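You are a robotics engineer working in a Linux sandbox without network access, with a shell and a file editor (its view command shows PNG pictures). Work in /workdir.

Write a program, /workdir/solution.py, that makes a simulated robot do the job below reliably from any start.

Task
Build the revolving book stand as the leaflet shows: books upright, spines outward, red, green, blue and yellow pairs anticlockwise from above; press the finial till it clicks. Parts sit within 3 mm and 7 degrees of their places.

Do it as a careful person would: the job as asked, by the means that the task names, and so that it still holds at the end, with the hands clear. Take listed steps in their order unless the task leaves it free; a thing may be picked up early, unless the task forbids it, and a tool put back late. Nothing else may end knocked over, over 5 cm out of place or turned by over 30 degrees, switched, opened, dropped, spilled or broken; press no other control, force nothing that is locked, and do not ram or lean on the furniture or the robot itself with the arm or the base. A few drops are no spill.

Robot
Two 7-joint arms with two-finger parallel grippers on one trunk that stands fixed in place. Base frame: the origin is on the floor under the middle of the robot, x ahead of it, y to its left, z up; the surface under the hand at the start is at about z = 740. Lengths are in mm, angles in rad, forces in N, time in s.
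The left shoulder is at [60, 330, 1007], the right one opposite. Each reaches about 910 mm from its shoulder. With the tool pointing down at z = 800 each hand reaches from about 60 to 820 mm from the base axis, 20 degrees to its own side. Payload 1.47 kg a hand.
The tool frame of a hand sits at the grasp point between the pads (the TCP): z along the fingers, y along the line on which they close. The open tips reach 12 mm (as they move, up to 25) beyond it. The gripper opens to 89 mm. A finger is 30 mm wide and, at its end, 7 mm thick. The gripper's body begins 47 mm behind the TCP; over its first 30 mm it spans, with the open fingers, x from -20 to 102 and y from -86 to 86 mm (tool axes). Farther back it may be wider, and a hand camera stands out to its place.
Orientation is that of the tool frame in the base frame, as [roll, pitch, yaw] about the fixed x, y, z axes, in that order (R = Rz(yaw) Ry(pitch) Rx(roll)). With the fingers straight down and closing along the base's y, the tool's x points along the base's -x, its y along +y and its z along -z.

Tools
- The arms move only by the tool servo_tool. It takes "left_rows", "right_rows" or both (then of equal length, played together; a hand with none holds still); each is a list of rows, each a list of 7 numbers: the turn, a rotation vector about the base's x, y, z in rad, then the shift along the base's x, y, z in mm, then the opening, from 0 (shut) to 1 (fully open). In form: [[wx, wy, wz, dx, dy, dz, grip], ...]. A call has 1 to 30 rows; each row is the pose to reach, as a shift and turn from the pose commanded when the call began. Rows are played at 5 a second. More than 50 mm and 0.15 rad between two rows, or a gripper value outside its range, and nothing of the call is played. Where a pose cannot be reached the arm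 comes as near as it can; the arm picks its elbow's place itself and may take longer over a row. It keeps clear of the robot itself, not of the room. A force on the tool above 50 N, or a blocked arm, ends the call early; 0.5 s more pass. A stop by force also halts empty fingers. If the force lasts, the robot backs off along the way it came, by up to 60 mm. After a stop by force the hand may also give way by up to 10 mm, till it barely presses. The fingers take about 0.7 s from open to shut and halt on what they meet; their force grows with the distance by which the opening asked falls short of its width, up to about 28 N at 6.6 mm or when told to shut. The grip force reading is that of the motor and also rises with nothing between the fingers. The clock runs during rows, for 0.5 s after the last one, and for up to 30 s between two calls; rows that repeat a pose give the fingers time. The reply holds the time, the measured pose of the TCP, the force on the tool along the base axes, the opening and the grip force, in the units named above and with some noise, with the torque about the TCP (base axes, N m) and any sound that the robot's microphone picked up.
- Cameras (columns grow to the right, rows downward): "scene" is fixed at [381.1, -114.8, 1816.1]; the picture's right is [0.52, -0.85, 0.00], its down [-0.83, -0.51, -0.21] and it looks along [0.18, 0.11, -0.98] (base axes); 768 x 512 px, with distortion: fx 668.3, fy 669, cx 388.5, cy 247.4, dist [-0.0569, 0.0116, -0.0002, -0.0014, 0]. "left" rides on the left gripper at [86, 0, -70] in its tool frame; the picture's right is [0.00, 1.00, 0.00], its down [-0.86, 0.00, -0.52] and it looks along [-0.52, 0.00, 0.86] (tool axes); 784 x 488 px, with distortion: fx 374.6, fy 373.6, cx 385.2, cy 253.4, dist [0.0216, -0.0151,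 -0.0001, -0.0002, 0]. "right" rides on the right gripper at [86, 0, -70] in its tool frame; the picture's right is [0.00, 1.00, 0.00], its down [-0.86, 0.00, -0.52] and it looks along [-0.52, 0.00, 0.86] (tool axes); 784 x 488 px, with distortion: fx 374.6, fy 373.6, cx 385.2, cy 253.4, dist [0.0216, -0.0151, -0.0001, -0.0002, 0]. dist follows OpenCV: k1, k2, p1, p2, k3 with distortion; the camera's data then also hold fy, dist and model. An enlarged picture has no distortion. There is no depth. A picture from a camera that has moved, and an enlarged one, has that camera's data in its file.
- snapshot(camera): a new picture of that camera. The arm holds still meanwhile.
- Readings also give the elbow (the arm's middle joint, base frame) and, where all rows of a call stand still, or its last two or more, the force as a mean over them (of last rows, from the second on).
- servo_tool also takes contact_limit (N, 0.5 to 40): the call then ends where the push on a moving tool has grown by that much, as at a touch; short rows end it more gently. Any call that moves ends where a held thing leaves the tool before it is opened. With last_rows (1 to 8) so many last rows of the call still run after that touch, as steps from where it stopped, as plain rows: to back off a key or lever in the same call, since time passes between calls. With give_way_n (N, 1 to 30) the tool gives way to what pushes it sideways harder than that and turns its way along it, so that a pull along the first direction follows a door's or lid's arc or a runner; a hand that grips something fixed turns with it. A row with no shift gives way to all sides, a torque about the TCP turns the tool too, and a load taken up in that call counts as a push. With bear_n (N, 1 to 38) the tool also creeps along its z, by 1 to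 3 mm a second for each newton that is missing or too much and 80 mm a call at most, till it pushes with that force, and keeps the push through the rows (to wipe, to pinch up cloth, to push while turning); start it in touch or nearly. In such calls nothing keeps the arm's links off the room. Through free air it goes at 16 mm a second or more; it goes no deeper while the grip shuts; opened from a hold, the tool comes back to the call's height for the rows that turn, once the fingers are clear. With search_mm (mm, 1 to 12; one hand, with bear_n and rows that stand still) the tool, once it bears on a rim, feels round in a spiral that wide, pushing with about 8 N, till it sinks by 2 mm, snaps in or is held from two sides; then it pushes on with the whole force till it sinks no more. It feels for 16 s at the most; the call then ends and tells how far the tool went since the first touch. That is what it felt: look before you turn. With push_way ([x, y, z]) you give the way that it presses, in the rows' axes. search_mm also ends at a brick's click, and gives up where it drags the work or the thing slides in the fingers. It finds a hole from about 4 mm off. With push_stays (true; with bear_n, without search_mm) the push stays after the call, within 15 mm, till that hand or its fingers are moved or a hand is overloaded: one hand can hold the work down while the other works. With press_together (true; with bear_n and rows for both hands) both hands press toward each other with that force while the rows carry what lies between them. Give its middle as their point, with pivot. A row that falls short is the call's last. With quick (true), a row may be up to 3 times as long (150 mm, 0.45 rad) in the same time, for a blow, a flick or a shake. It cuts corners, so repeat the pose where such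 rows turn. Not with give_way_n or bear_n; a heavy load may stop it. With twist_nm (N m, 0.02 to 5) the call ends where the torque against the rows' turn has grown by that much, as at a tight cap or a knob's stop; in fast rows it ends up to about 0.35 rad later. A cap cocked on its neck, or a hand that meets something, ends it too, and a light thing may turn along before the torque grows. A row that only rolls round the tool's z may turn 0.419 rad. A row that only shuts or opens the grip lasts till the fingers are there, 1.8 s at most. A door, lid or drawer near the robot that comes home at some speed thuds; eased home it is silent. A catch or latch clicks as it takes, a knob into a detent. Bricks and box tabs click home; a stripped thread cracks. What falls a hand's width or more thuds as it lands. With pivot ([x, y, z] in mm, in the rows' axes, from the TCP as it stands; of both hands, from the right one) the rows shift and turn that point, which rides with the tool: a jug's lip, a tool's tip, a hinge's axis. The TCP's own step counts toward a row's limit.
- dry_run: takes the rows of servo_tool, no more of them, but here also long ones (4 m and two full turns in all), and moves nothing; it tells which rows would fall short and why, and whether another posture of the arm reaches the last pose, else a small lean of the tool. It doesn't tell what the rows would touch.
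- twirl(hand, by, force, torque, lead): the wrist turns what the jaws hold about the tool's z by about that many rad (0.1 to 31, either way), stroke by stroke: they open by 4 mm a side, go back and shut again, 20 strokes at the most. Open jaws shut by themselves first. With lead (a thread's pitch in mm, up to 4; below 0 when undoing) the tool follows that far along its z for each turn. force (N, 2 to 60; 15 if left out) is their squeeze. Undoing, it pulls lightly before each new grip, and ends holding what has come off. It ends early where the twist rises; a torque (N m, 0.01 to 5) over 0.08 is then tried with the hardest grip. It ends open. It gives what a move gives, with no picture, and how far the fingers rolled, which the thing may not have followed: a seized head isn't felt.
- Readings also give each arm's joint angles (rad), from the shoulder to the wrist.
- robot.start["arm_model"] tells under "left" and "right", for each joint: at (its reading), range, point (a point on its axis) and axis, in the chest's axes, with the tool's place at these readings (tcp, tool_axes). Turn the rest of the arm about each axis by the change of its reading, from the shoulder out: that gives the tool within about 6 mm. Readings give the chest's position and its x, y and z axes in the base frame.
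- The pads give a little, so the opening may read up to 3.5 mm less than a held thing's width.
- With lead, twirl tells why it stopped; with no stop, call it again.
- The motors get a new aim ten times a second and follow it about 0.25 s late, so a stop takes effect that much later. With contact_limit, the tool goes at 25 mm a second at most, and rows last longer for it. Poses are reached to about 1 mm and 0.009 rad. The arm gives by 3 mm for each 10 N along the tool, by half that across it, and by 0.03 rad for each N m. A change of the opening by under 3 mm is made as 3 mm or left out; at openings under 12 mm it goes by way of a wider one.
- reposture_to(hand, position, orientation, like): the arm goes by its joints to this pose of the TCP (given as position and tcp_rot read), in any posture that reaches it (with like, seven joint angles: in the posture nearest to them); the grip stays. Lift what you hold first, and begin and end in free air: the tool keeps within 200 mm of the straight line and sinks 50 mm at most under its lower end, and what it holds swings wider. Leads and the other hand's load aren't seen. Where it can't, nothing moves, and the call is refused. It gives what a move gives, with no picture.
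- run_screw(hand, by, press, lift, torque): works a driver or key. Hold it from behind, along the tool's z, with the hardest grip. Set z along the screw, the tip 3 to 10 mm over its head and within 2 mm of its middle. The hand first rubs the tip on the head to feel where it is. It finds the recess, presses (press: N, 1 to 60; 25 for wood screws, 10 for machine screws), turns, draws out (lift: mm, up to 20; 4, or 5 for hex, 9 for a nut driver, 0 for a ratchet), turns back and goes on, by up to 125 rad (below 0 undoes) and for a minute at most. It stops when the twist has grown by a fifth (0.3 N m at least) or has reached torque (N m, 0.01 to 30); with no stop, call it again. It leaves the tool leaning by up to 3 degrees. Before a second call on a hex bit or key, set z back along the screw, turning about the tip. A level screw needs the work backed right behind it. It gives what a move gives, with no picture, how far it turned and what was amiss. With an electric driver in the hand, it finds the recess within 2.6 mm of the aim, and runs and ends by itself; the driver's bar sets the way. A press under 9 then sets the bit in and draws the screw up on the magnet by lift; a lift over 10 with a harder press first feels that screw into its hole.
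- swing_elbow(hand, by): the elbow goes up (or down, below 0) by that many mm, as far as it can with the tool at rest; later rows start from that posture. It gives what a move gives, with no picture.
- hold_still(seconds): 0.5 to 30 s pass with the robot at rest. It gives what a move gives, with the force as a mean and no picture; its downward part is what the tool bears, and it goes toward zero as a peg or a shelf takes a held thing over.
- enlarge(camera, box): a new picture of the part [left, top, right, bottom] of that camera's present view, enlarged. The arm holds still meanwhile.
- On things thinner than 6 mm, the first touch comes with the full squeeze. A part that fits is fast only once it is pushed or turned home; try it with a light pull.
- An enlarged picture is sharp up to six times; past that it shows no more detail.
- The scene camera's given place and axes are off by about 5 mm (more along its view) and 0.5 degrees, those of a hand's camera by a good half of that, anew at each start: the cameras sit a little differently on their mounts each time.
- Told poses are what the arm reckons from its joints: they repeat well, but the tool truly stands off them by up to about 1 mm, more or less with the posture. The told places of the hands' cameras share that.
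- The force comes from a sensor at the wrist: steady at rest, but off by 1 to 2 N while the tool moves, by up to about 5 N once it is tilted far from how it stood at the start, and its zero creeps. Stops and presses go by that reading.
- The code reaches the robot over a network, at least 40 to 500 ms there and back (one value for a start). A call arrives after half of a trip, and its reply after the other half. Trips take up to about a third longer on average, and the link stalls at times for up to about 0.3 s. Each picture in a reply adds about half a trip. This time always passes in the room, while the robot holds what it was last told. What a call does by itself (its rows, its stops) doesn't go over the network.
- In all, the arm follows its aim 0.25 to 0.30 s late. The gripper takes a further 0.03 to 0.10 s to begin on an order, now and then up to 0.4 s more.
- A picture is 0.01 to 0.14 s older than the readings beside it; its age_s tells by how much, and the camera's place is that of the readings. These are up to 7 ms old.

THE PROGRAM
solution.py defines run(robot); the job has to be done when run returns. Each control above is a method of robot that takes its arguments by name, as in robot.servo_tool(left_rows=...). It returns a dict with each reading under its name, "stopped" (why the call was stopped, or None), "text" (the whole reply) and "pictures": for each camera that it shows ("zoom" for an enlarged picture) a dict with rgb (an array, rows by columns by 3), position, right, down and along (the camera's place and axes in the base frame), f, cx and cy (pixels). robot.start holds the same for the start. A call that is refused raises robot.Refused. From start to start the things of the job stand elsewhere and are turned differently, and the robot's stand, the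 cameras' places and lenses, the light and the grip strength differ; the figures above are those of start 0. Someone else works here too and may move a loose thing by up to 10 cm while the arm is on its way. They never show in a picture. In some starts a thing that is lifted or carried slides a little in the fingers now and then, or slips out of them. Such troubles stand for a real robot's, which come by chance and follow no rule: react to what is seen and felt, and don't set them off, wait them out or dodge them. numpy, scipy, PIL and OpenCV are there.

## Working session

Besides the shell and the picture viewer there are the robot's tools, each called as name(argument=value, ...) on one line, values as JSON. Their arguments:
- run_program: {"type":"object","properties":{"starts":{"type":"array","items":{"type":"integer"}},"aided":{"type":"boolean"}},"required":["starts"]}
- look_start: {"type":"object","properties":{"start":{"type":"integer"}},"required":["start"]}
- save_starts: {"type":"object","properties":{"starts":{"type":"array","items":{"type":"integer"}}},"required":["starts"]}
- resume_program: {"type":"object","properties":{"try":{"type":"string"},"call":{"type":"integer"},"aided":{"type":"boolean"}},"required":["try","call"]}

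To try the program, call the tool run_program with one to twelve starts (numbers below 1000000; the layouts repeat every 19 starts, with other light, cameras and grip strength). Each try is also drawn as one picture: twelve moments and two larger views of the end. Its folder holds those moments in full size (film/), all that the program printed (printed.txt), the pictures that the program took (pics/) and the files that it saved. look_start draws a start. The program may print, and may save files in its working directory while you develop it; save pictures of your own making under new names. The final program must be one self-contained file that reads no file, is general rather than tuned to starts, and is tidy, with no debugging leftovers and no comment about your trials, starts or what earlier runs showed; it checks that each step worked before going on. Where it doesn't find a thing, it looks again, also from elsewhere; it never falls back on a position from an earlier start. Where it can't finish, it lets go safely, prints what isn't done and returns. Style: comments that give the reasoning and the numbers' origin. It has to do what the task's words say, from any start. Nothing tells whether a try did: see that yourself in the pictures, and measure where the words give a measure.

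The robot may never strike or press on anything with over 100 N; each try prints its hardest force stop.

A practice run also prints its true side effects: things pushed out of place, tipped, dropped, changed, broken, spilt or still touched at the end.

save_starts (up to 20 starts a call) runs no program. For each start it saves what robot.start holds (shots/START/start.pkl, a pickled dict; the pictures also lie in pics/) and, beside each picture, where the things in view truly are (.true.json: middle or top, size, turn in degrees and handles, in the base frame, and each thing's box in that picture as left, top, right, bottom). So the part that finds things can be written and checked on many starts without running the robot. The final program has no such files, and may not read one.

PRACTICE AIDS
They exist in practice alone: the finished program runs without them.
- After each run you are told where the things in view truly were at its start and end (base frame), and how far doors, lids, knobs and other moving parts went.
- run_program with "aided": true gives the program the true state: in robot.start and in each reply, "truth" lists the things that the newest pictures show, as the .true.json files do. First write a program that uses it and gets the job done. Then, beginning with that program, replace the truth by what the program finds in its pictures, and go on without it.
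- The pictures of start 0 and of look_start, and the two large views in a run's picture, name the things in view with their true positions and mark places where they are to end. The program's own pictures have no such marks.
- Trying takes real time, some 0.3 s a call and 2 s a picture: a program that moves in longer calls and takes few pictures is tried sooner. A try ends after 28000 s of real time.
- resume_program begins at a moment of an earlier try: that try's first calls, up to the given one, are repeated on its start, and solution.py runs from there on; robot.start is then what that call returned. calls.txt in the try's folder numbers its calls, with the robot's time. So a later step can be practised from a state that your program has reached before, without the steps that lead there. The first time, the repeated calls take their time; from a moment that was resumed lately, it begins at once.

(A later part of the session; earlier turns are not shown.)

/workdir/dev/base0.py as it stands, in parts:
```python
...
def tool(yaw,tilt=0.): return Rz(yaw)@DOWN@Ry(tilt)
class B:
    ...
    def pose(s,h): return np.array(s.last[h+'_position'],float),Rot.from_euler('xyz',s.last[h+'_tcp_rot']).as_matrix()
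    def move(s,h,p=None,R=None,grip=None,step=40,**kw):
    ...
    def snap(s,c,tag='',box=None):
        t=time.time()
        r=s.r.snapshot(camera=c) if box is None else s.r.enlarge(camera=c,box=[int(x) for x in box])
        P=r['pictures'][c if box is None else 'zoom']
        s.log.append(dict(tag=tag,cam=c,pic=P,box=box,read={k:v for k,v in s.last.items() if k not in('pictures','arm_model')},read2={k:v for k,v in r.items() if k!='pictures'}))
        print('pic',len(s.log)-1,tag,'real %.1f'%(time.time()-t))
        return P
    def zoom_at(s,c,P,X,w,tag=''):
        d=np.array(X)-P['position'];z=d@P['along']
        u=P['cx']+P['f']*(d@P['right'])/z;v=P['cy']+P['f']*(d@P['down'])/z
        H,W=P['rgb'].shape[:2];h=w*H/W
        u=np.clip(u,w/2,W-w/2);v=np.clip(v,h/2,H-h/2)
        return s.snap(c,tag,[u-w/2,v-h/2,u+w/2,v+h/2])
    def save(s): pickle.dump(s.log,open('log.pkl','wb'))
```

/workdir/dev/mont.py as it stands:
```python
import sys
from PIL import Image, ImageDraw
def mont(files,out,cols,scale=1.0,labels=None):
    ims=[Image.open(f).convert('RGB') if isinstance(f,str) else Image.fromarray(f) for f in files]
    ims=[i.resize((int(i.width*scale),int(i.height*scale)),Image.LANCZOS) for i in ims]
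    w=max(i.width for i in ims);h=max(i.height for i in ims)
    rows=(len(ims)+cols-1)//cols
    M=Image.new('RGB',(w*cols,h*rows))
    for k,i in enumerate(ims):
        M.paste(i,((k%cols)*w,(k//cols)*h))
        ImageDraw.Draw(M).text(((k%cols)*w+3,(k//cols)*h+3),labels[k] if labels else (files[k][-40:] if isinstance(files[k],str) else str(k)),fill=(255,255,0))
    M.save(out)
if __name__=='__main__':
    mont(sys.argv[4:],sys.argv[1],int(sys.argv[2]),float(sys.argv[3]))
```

```bash
cd /workdir; R=runs/003_start0; ls $R $R/pics | tr '\n' ' '; cut -c1-260 $R/printed.txt; python3 dev/mont.py dev/a.png 2 1 $(ls $R/pics/*.png | tail -n +4)
```

```text
runs/003_start0: calls.txt film film.png log.pkl pics printed.txt solution.py  runs/003_start0/pics: 000_left.json 000_left.png 000_right.json 000_right.png 000_scene.json 000_scene.png 002_right.json 002_right.png 004_left.json 004_left.png 007_left.json 007_left.png 009_left.json 009_left.png 012_left.json 012_left.png 013_scene.json 013_scene.png move right 7 t 2.1 real 1.6 err [ 0.  -0.2  1. ] [-0.0015  0.002   0.    ] None [] [0.552, 0.641, -0.236, 0.99, 0.049, 1.295, -2.772] 88.8 [0.2, -1.2, 0.1]
clock: 2.1
left_position: [435.0, 309.4, 1056.2]
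left_tcp_rot: [-3.142, 0.001, -3.142]
left_ft_force: [0.0, 0.3, 0.1]
left_moment: [-0.04, 0.0, 0.01]
left_opening: 88.8
left_grasp_force: 0.0
left_joint angles: [1.173, -0.607, -0.845, 2.114, -0.445, 1.47, -2.669]
left_elbow: [42.1, 473.0, 1266.8]
right_position: [700.0, -70.2, 1051.0]
right_tcp_rot: [-3.14, 0.248, 3.142]
right_ft_force: [0.2, -1.2, 0.1]
right_moment: [0.18, 0.0, 0.04]
right_opening: 88.8
right_grasp_force: 0.0
right_joint angles: [0.552, 0.641, -0.236, 0.99, 0.049, 1.295, -2.772]
right_elbow: [250.1, -227.0, 1212.1]
right joints allow a turn about the tool's z of: [6.109, -0.349]
chest position: [0.1, 0.1, 1006.8]
chest axes: [[1.0, 0.0, 0.0001], [0.0, 1.0, 0.0], [-0.0001, 0.0, 1.0]]
pic 0 leaf real 1.2
{'stopped': None, 'text': 'taken', 'taken': '', 'truth': [{'name': 'weighted foot', 'centre': [565.0, -20.0, 818.0], 'size': [140.0, 140.0, 156.0], 'yaw': 164.0, 'tilt': 0, 'foot_top_z': [740.0, 896.0]}, {'name': 'bearing ring', 'centre': [703.0, 57.0, 744.0],
move left 7 t 4.7 real 1.7 err [ 0.1 -0.2  1.3] [ 0.0034  0.0011 -0.0014] None [] [2.419, -0.62, -2.14, 1.592, -0.548, 1.236, -2.461] 88.8 [0.5, -0.7, 0.7]
pic 1 deck real 1.1
move left 10 t 8.0 real 2.0 err [ 0.4  0.2 -1.4] [-0.004  -0.0046 -0.0002] None [] [2.625, -0.623, -2.384, 1.463, -0.438, 1.225, -1.276] 88.8 [0.0, 0.3, -0.2]
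pic 2 deck real 1.5
move left 12 t 11.8 real 2.3 err [-0.7  0.   0. ] [-0.0016  0.002   0.003 ] None [] [2.646, -0.614, -2.41, 1.456, -0.419, 1.234, 0.288] 43.9 [0.0, 0.4, 0.1]
pic 3 deck real 1.1
move left 12 t 15.3 real 2.6 err [ 0.7 -0.6  0.2] [-0.002  -0.0016 -0.0018] None [] [2.648, -0.616, -2.412, 1.452, -0.419, 1.23, 1.852] 0.0 [-0.1, 0.1, -0.1]
pic 4 deck real 1.4
pic 5  real 1.4
move left 1 t 17.0 real 0.9 err [-0.3  0.5 -0.6] None None [] [2.648, -0.616, -2.414, 1.454, -0.419, 1.23, 1.854] 0.0 [-0.2, 0.5, 0.2]
move left 1 t 18.0 real 0.8 err [-0.2 -0.2  0. ] None None [] [2.648, -0.616, -2.414, 1.454, -0.419, 1.23, 1.854] 0.0 [0.0, 0.4, -0.3]
move left 1 t 19.0 real 0.8 err [-0.4 -0.3  0. ] None None [] [2.648, -0.616, -2.414, 1.454, -0.419, 1.23, 1.854] 0.0 [0.0, 0.4, 0.0]
move left 1 t 20.0 real 0.8 err [0.6 0.1 0. ] None None [] [2.649, -0.62, -2.414, 1.449, -0.419, 1.232, 1.852] 0.0 [0.1, 0.1, -0.2]
move left 1 t 21.0 real 0.8 err [0.1 0.1 0. ] None None [] [2.649, -0.62, -2.414, 1.449, -0.419, 1.232, 1.852] 0.0 [-0.1, 0.0, 0.0]
move left 1 t 22.0 real 1.2 err [0.2 0.2 0. ] None None [] [2.649, -0.62, -2.414, 1.449, -0.419, 1.232, 1.852] 0.0 [0.2, 0.2, -0.3]
move left 1 t 23.0 real 0.8 err [0.3 0.3 0. ] None None [] [2.649, -0.62, -2.414, 1.449, -0.419, 1.232, 1.852] 0.0 [-0.2, 0.2, 0.1]
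move left 1 t 24.0 real 0.8 err [-0.4  0.  -0.2] None None [] [2.648, -0.616, -2.412, 1.454, -0.419, 1.23, 1.854] 0.0 [0.0, 0.0, 0.0]
move left 1 t 24.9 real 0.8 err [-0.2 -0.5  0.4] None None [] [2.649, -0.62, -2.414, 1.449, -0.421, 1.234, 1.852] 0.0 [-0.2, 0.1, 0.3]
move left 1 t 25.9 real 0.8 err [ 0.   0.5 -0.4] None None [] [2.648, -0.616, -2.412, 1.454, -0.419, 1.23, 1.854] 0.0 [0.0, -0.1, -0.1]
{'stopped': None, 'text': 'left hand would fall short: row 1 (row 1: joint 1, 7 at its end (1 is at the shoulder); short by 2.0 mm and 0.593 rad; another posture of the arm reaches the last pose)', 'left hand would fall short': 'row 1 (row 1: joint 1, 7 at its
```

View /workdir/dev/a.png

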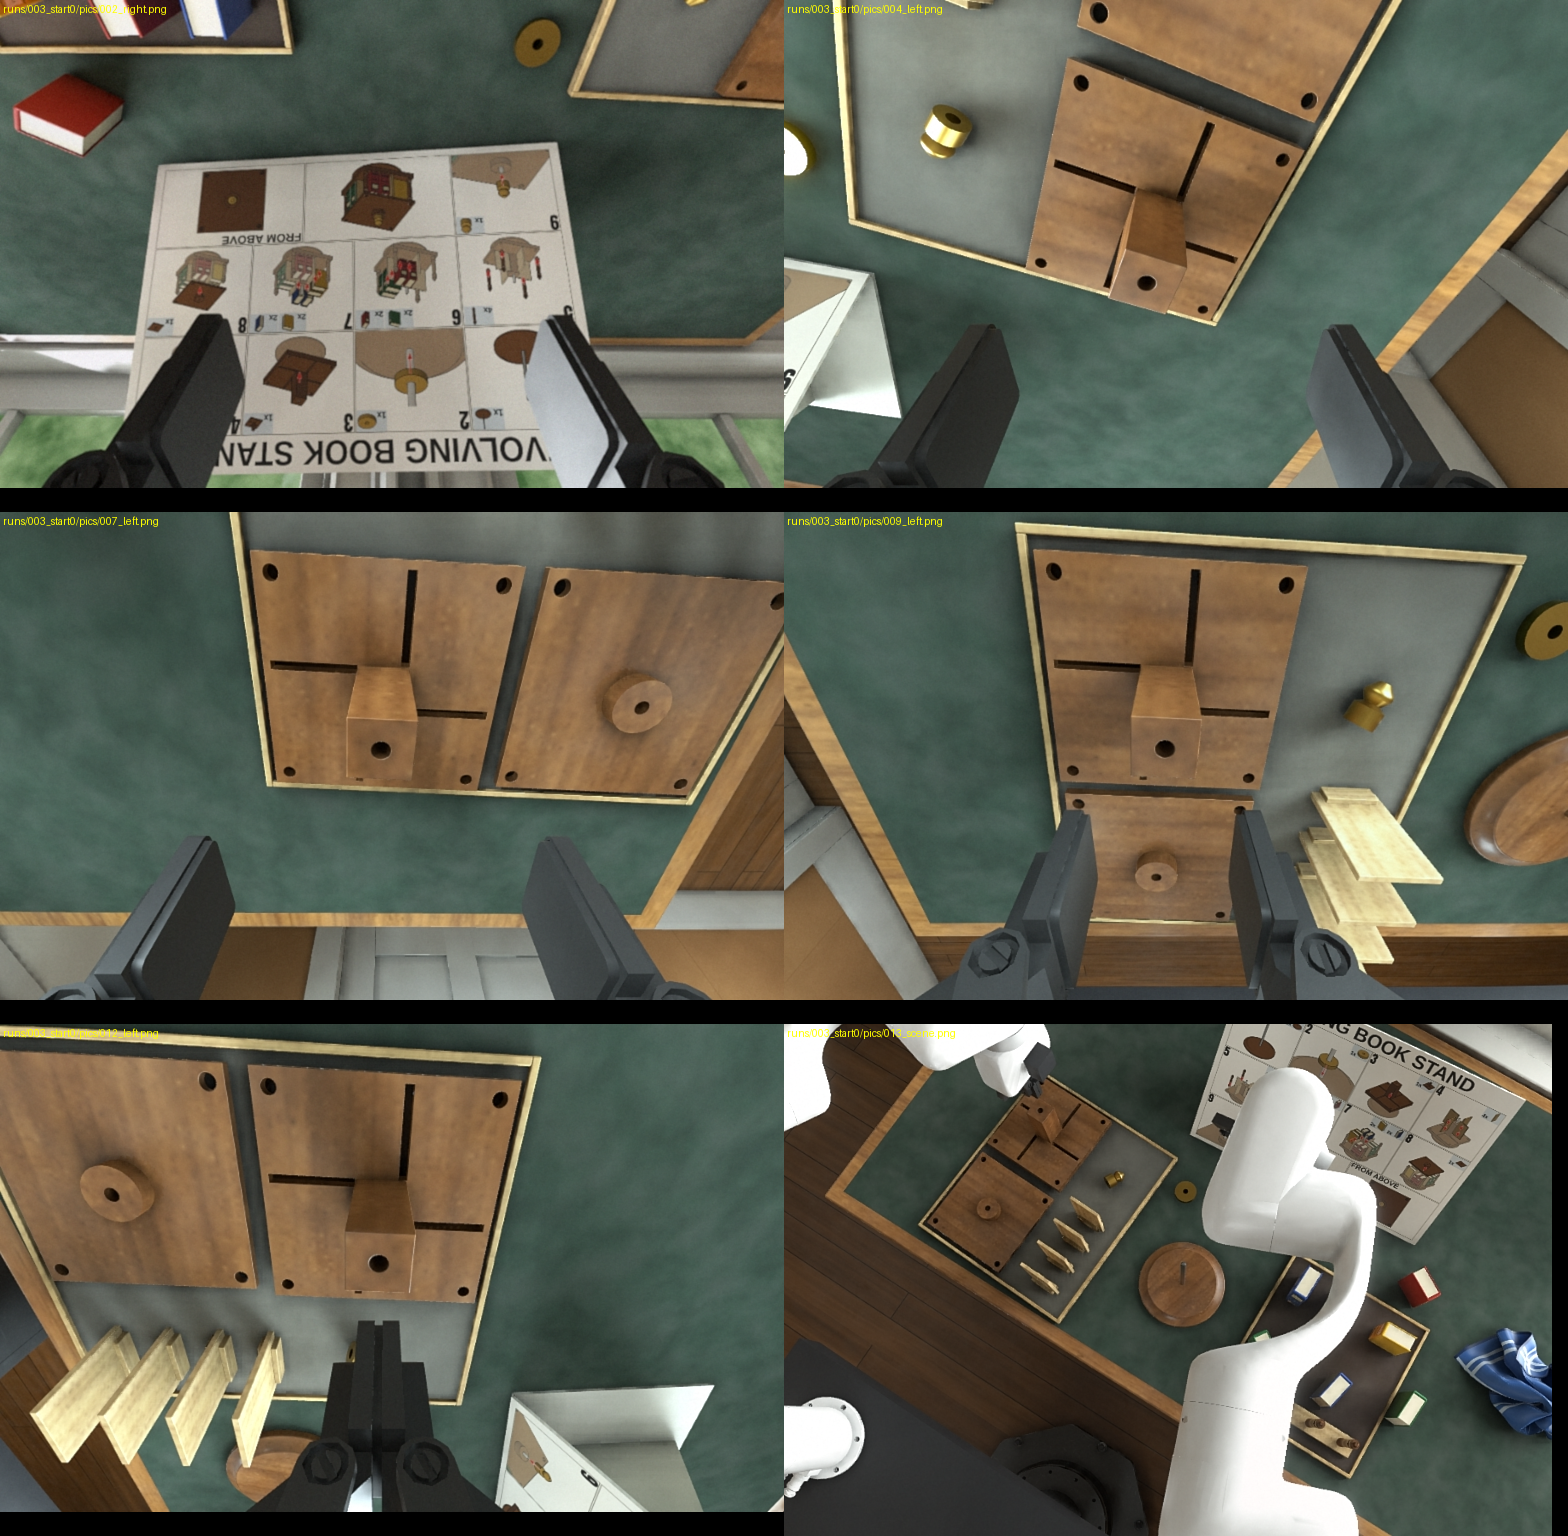

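```bash
cd /workdir; cat dev/base0.py > solution.py; cat >> solution.py <<'E'
def run(robot):
    b=B(robot)
    b.move('right',[700,-70,1050],tool(0,-0.25))
    P=b.snap('right','leaf')
    for tag,(u,v) in dict(fin=(378,197),p5=(515,265),p6=(405,270),p7=(305,275),p8=(200,280),p3=(300,372),above=(233,200),p9=(500,180)).items():
        b.snap('right',tag,[u-66,v-41,u+66,v+41])
    b.snap('right','leafall',[100,130,640,480])
    for i,(p,y) in enumerate((([565,-20,960],-0.1),([565,-20,960],-1.6),([565,-20,960],-3.1))):
        b.move('right',p,tool(y)); P=b.snap('right','foot')
        b.zoom_at('right',P,[565,-20,890],130,'tip');b.zoom_at('right',P,[565,-20,750],400,'footz')
    for i,(p,y) in enumerate((([480,-191,900],-3.1),([480,-191,900],-1.6),([440,-191,890],-0.1))):
        b.move('right',p,tool(y)); P=b.snap('right','post')
        b.zoom_at('right',P,[480,-191,835],130,'ptop');b.zoom_at('right',P,[480,-191,800],300,'pz')
    for y in (0.3,np.pi/2+.3,np.pi+.3,1.5*np.pi):
        b.move('left',[668,306,920],tool(y))
        P=b.snap('left','deck')
        b.zoom_at('left',P,[668,306,765],440,'deckz')
    for y in (1.5*np.pi,np.pi+.3,np.pi/2+.3,0.3):
        b.move('left',[502,313,900],tool(y))
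        P=b.snap('left','top')
        b.zoom_at('left',P,[502,313,760],480,'topz')
    b.save()
    p0,R0=b.pose('left'); c=np.zeros(3)
    for k in range(45):
        d=np.array([0.2,0,0]) if k<12 else np.array([-0.2,0,0]) if k<24 else np.array([0,0.2,0]) if k<36 else np.zeros(3) if k<39 else np.array([0,0,-2.])
        c+=d
        b.last=robot.servo_tool(left_rows=[[0,0,0,*map(float,d),1.0]])
        p,R=b.pose('left')
        print(np.round(c,1),np.round(p-p0-c,2),np.round(Rot.from_matrix(R@R0.T).as_rotvec(),3),b.last['left_joint angles'])
E
```

```text
(no output)
```

run_program(starts=[0], aided=true)

```text
start 0: the program ran to its end; ended at 105 s after 104 calls; force stops 0; side effects: none; picture: runs/004_start0/film.png
truly, at the start (base frame, mm): weighted foot middle [565.0, -20.0, 818.0], turned 164.0 degrees; bearing ring middle [703.0, 57.0, 744.0], turned -129.0 degrees; lower deck middle [668.0, 306.0, 795.0], turned -93.0 degrees; top deck middle [502.0, 313.0, 759.0], turned -93.0 degrees; partition middle [448.0, 168.0, 792.0], turned -93.0 degrees; turned post middle [480.0, -191.0, 799.0], turned -90.0 degrees; miniature book middle [655.0, -246.0, 783.0], turned -87.0 degrees; miniature book middle [753.0, -347.0, 775.0], turned -32.0 degrees; partition middle [490.0, 166.0, 792.0], turned -93.0 degrees; turned post middle [480.0, -247.0, 799.0], turned -90.0 degrees; miniature book middle [537.0, -184.0, 783.0], turned 145.0 degrees; miniature book middle [574.0, -415.0, 775.0], turned 85.0 degrees; partition middle [532.0, 164.0, 792.0], turned -93.0 degrees; turned post middle [480.0, -303.0, 799.0], turned -90.0 degrees; miniature book middle [537.0, -303.0, 783.0], turned 77.0 degrees; miniature book middle [655.0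, -188.0, 783.0], turned -92.0 degrees
truly, at the end (base frame, mm): weighted foot middle [471.0, 17.0, 818.0], turned 164.0 degrees; bearing ring middle [703.0, 57.0, 744.0], turned -129.0 degrees; lower deck middle [668.0, 306.0, 795.0], turned -93.0 degrees; top deck middle [502.0, 313.0, 759.0], turned -93.0 degrees; partition middle [448.0, 168.0, 792.0], turned -93.0 degrees; turned post middle [480.0, -191.0, 799.0], turned -90.0 degrees; miniature book middle [655.0, -246.0, 783.0], turned -87.0 degrees; miniature book middle [753.0, -347.0, 775.0], turned -32.0 degrees; partition middle [490.0, 166.0, 792.0], turned -93.0 degrees; turned post middle [480.0, -247.0, 799.0], turned -90.0 degrees; miniature book middle [537.0, -184.0, 783.0], turned 145.0 degrees; miniature book middle [574.0, -415.0, 775.0], turned 85.0 degrees; partition middle [532.0, 164.0, 792.0], turned -93.0 degrees; turned post middle [480.0, -303.0, 799.0], turned -90.0 degrees; miniature book middle [537.0, -303.0, 783.0], turned 77.0 degrees; miniature book middle [655.0, -188.0, 783.0], turned -92.0 degrees
 0.001] [1.976, 0.016, -1.943, 2.25, 0.021, 0.899, -2.813]
[0.2 0.  0. ] [0.5 0.5 0.1] [-0.     0.001  0.001] [1.976, 0.016, -1.943, 2.25, 0.021, 0.899, -2.813]
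[0. 0. 0.] [-0.3 -0.3 -0.1] [-0.     0.001  0.001] [1.976, 0.023, -1.943, 2.253, 0.03, 0.897, -2.819]
[0.  0.2 0. ] [-0.2 -0.5  0. ] [-0.     0.001  0.001] [1.976, 0.023, -1.943, 2.253, 0.03, 0.897, -2.819]
[0.  0.4 0. ] [-0.2 -0.7  0. ] [-0.     0.001  0.001] [1.976, 0.023, -1.943, 2.253, 0.03, 0.897, -2.819]
[0.  0.6 0. ] [-0.   0.7  0.2] [-0.     0.001  0.001] [1.974, 0.021, -1.943, 2.251, 0.026, 0.897, -2.82]
[0.  0.8 0. ] [-0.   0.4  0.2] [-0.     0.001  0.001] [1.974, 0.021, -1.943, 2.251, 0.026, 0.897, -2.819]
[0. 1. 0.] [-0.   0.2  0.2] [-0.     0.001  0.001] [1.974, 0.021, -1.943, 2.251, 0.026, 0.897, -2.819]
[0.  1.2 0. ] [-0.  -0.   0.2] [-0.     0.001  0.001] [1.974, 0.021, -1.943, 2.251, 0.026, 0.897, -2.819]
[0.  1.4 0. ] [-0.  -0.1  0.2] [-0.     0.001  0.001] [1.974, 0.021, -1.943, 2.251, 0.026, 0.897, -2.819]
[0.  1.6 0. ] [-0.  -0.3  0.2] [-0.     0.001  0.001] [1.974, 0.021, -1.943, 2.251, 0.026, 0.897, -2.819]
[0.  1.8 0. ] [-0.4  0.4 -0.2] [-0.     0.001  0.001] [1.972, 0.026, -1.944, 2.255, 0.033, 0.897, -2.826]
[0. 2. 0.] [-0.3  0.  -0.1] [-0.     0.001  0.001] [1.972, 0.024, -1.944, 2.253, 0.033, 0.897, -2.826]
[0.  2.2 0. ] [-0.3 -0.2 -0.1] [-0.     0.001  0.001] [1.972, 0.026, -1.944, 2.255, 0.033, 0.897, -2.826]
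[0.  2.4 0. ] [-0.4 -0.4 -0.1] [-0.     0.001  0.001] [1.972, 0.026, -1.944, 2.255, 0.033, 0.897, -2.826]
[0.  2.4 0. ] [-0.4 -0.4 -0.1] [-0.     0.001  0.001] [1.972, 0.026, -1.944, 2.255, 0.033, 0.897, -2.826]
[0.  2.4 0. ] [-0.4 -0.4 -0.1] [-0.     0.001  0.001] [1.972, 0.026, -1.944, 2.255, 0.033, 0.897, -2.826]
[0.  2.4 0. ] [-0.3 -0.4 -0.1] [-0.     0.001  0.001] [1.972, 0.026, -1.944, 2.255, 0.033, 0.897, -2.826]
[ 0.   2.4 -2. ] [-0.1 -0.1  0.1] [-0.     0.001  0.001] [1.97, 0.012, -1.941, 2.255, 0.017, 0.892, -2.815]
[ 0.   2.4 -4. ] [-0.3 -0.1 -0.3] [-0.     0.001  0.001] [1.97, 0.007, -1.937, 2.26, 0.01, 0.885, -2.808]
[ 0.   2.4 -6. ] [-0.2 -0.3 -0.3] [-0.     0.001  0.001] [1.969, -0.002, -1.936, 2.262, 0.0, 0.88, -2.801]
[ 0.   2.4 -8. ] [-0.6 -0.6 -0.4] [-0.     0.001  0.001] [1.969, -0.012, -1.934, 2.265, -0.01, 0.873, -2.793]
[  0.    2.4 -10. ] [-0.2  0.1 -0.3] [0.001 0.001 0.001] [1.969, -0.023, -1.934, 2.267, -0.026, 0.867, -2.782]
[  0.    2.4 -12. ] [-0.3 -0.2  0.5] [-0.     0.001  0.001] [1.969, -0.026, -1.932, 2.269, -0.031, 0.864, -2.779]
```

```bash
cd /workdir; R=runs/004_start0; tail -45 $R/printed.txt | head -32; cat > dev/show.py <<'E'
import sys,pickle
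sys.path.insert(0,'/workdir/dev')
from mont import mont
L=pickle.load(open(sys.argv[1]+'/log.pkl','rb'))
idx=[int(x) for x in sys.argv[5:]]
mont([L[i]['pic']['rgb'] for i in idx],sys.argv[2],int(sys.argv[3]),float(sys.argv[4]),['%d %s'%(i,L[i]['tag']) for i in idx])
E
python3 dev/show.py $R dev/a.png 2 1 1 3 4 5 2 8
```

```text
[0.2 0.  0. ] [-0.2  0.   0.1] [-0.     0.001  0.001] [1.979, 0.023, -1.946, 2.253, 0.028, 0.897, -2.819]
[0.4 0.  0. ] [-0.4  0.   0.1] [-0.     0.001  0.001] [1.979, 0.023, -1.946, 2.253, 0.028, 0.897, -2.819]
[0.6 0.  0. ] [-0.6  0.   0.1] [-0.     0.001  0.001] [1.979, 0.023, -1.946, 2.253, 0.028, 0.897, -2.819]
[0.8 0.  0. ] [0.1 0.7 0.1] [-0.     0.001  0.001] [1.979, 0.016, -1.946, 2.25, 0.021, 0.899, -2.813]
[1. 0. 0.] [-0.2  0.7  0.1] [-0.     0.001  0.001] [1.979, 0.016, -1.946, 2.25, 0.021, 0.897, -2.813]
[1.2 0.  0. ] [ 0.1 -0.2  0. ] [-0.     0.001  0.001] [1.979, 0.01, -1.943, 2.248, 0.014, 0.899, -2.808]
[1.4 0.  0. ] [-0.2 -0.1 -0.1] [-0.     0.001  0.001] [1.979, 0.01, -1.943, 2.248, 0.016, 0.899, -2.808]
[1.6 0.  0. ] [-0.4 -0.1 -0.1] [-0.     0.001  0.001] [1.979, 0.01, -1.943, 2.248, 0.016, 0.899, -2.808]
[1.8 0.  0. ] [-0.6 -0.1 -0.1] [-0.     0.001  0.001] [1.979, 0.01, -1.943, 2.248, 0.016, 0.899, -2.808]
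[2. 0. 0.] [0.1 0.2 0.1] [ 0.    -0.001  0.001] [1.977, 0.003, -1.943, 2.244, 0.005, 0.899, -2.803]
[2.2 0.  0. ] [-0.2  0.2  0. ] [-0.     0.001  0.001] [1.977, 0.003, -1.943, 2.244, 0.007, 0.899, -2.803]
[2.4 0.  0. ] [-0.4  0.2  0. ] [-0.     0.001  0.001] [1.977, 0.003, -1.943, 2.244, 0.007, 0.899, -2.803]
[2.2 0.  0. ] [-0.1  0.2  0. ] [-0.     0.001  0.001] [1.977, 0.003, -1.943, 2.244, 0.007, 0.899, -2.803]
[2. 0. 0.] [0.1 0.2 0. ] [-0.     0.001  0.001] [1.977, 0.003, -1.943, 2.244, 0.007, 0.899, -2.803]
[1.8 0.  0. ] [0.3 0.2 0. ] [-0.     0.001  0.001] [1.977, 0.003, -1.943, 2.244, 0.007, 0.899, -2.803]
[1.6 0.  0. ] [-0.3 -0.3  0. ] [-0.     0.001  0.001] [1.977, 0.01, -1.943, 2.248, 0.016, 0.899, -2.808]
[1.4 0.  0. ] [-0.1 -0.2  0.1] [-0.     0.001  0.001] [1.977, 0.01, -1.943, 2.248, 0.016, 0.899, -2.808]
[1.2 0.  0. ] [ 0.1 -0.2  0.1] [-0.     0.001  0.001] [1.977, 0.01, -1.943, 2.248, 0.016, 0.899, -2.808]
[1. 0. 0.] [ 0.3 -0.2  0.1] [-0.     0.001  0.001] [1.977, 0.01, -1.943, 2.248, 0.016, 0.899, -2.808]
[0.8 0.  0. ] [ 0.5 -0.2  0.1] [-0.     0.001  0.001] [1.977, 0.01, -1.943, 2.248, 0.016, 0.899, -2.808]
[0.6 0.  0. ] [0.2 0.9 0. ] [-0.     0.001  0.001] [1.976, 0.016, -1.943, 2.25, 0.021, 0.897, -2.813]
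[0.4 0.  0. ] [0.3 0.5 0.1] [-0.     0.001  0.001] [1.976, 0.016, -1.943, 2.25, 0.021, 0.899, -2.813]
[0.2 0.  0. ] [0.5 0.5 0.1] [-0.     0.001  0.001] [1.976, 0.016, -1.943, 2.25, 0.021, 0.899, -2.813]
[0. 0. 0.] [-0.3 -0.3 -0.1] [-0.     0.001  0.001] [1.976, 0.023, -1.943, 2.253, 0.03, 0.897, -2.819]
[0.  0.2 0. ] [-0.2 -0.5  0. ] [-0.     0.001  0.001] [1.976, 0.023, -1.943, 2.253, 0.03, 0.897, -2.819]
[0.  0.4 0. ] [-0.2 -0.7  0. ] [-0.     0.001  0.001] [1.976, 0.023, -1.943, 2.253, 0.03, 0.897, -2.819]
[0.  0.6 0. ] [-0.   0.7  0.2] [-0.     0.001  0.001] [1.974, 0.021, -1.943, 2.251, 0.026, 0.897, -2.82]
[0.  0.8 0. ] [-0.   0.4  0.2] [-0.     0.001  0.001] [1.974, 0.021, -1.943, 2.251, 0.026, 0.897, -2.819]
[0. 1. 0.] [-0.   0.2  0.2] [-0.     0.001  0.001] [1.974, 0.021, -1.943, 2.251, 0.026, 0.897, -2.819]
[0.  1.2 0. ] [-0.  -0.   0.2] [-0.     0.001  0.001] [1.974, 0.021, -1.943, 2.251, 0.026, 0.897, -2.819]
[0.  1.4 0. ] [-0.  -0.1  0.2] [-0.     0.001  0.001] [1.974, 0.021, -1.943, 2.251, 0.026, 0.897, -2.819]
[0.  1.6 0. ] [-0.  -0.3  0.2] [-0.     0.001  0.001] [1.974, 0.021, -1.943, 2.251, 0.026, 0.897, -2.819]
```

View /workdir/dev/a.png

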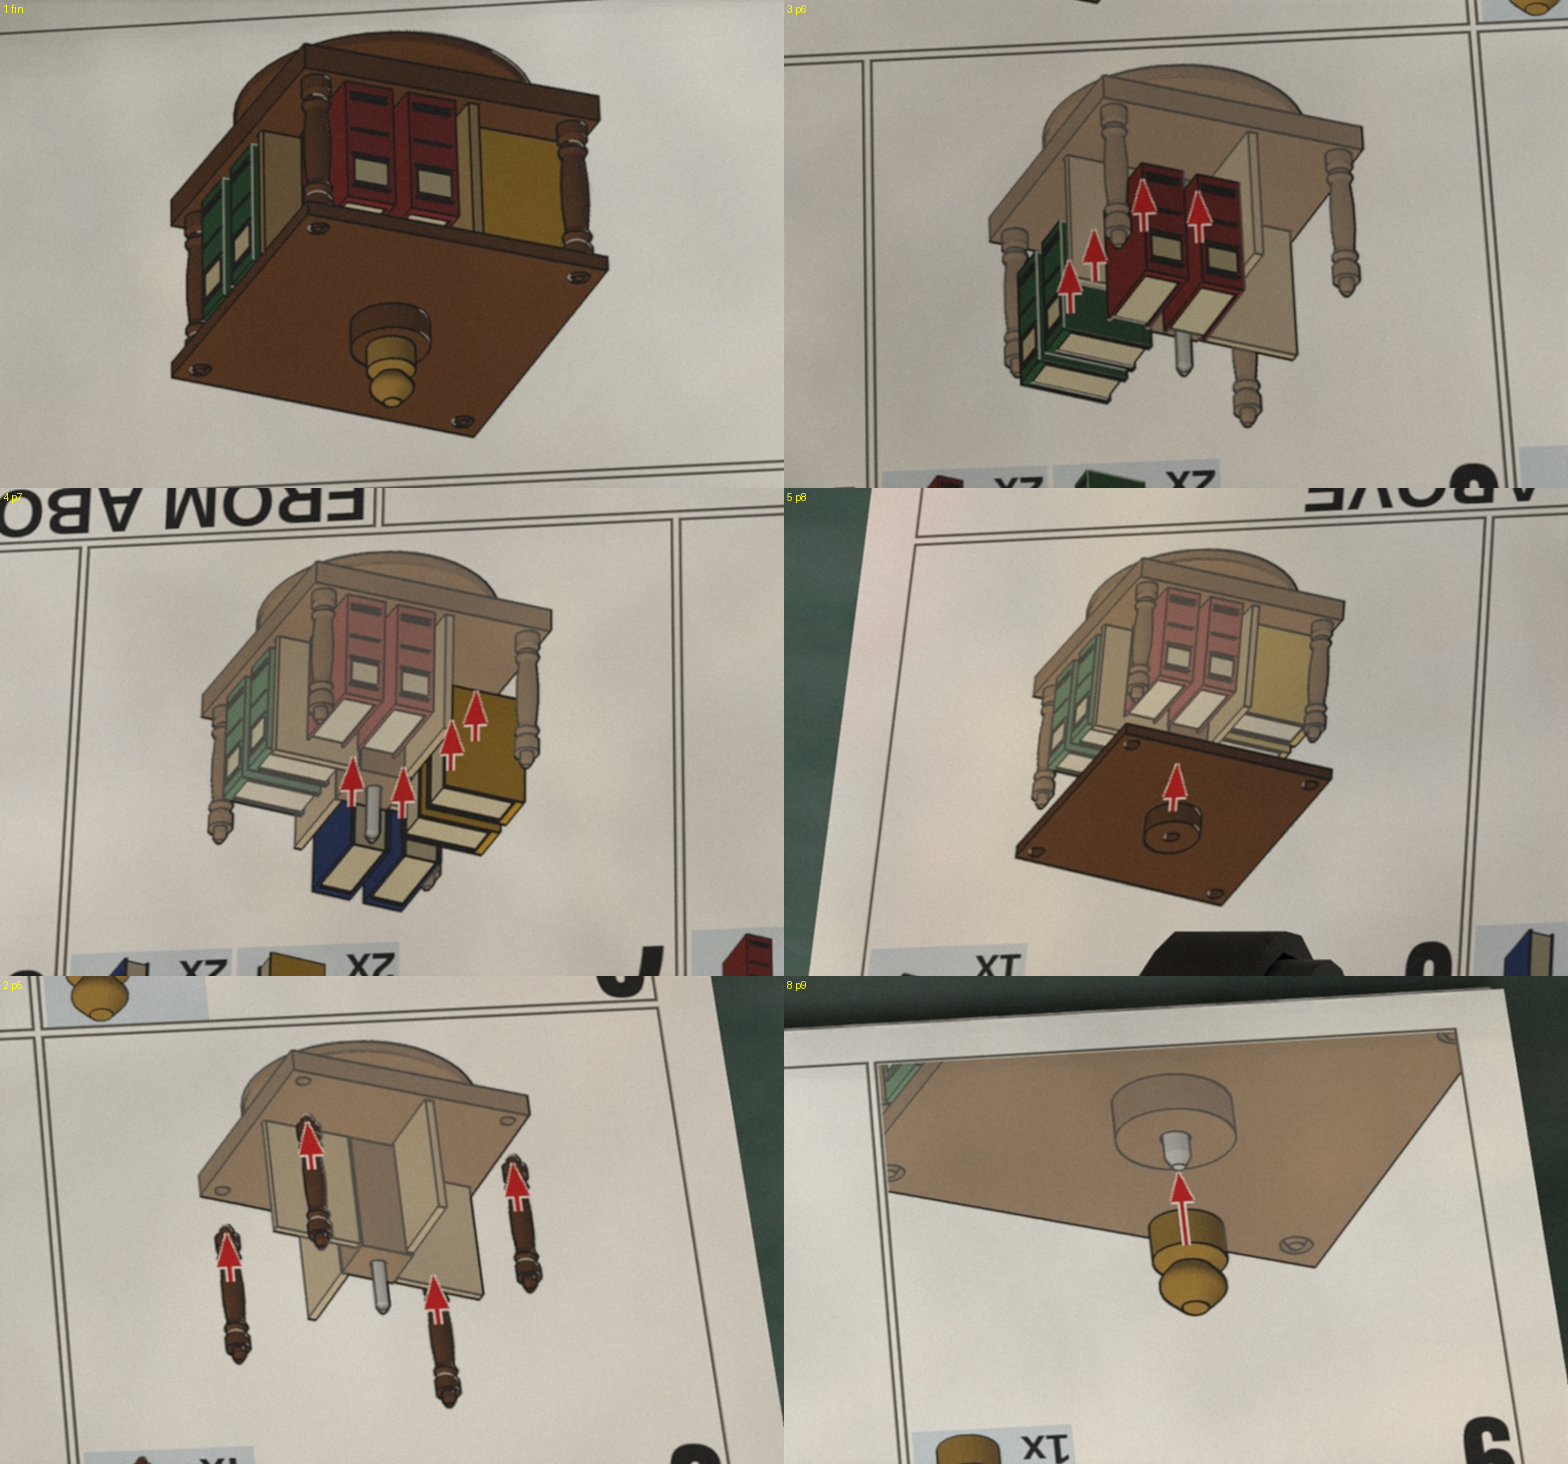

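```bash
cd /workdir; R=runs/004_start0; grep ^pic $R/printed.txt | cut -d' ' -f2,3 | tr '\n' ','; python3 dev/show.py $R dev/a.png 3 0.66 9 12 15 18 19 20 21 22 23 24 25 26;  python3 dev/show.py $R dev/b.png 2 1 28 34 36 38
```

```text
0 leaf,1 fin,2 p5,3 p6,4 p7,5 p8,6 p3,7 above,8 p9,9 leafall,10 foot,11 tip,12 footz,13 foot,14 tip,15 footz,16 foot,17 tip,18 footz,19 post,20 ptop,21 pz,22 post,23 ptop,24 pz,25 post,26 ptop,27 pz,28 deck,29 deckz,30 deck,31 deckz,32 deck,33 deckz,34 deck,35 deckz,36 top,37 topz,38 top,39 topz,40 top,41 topz,42 top,43 topz,
```

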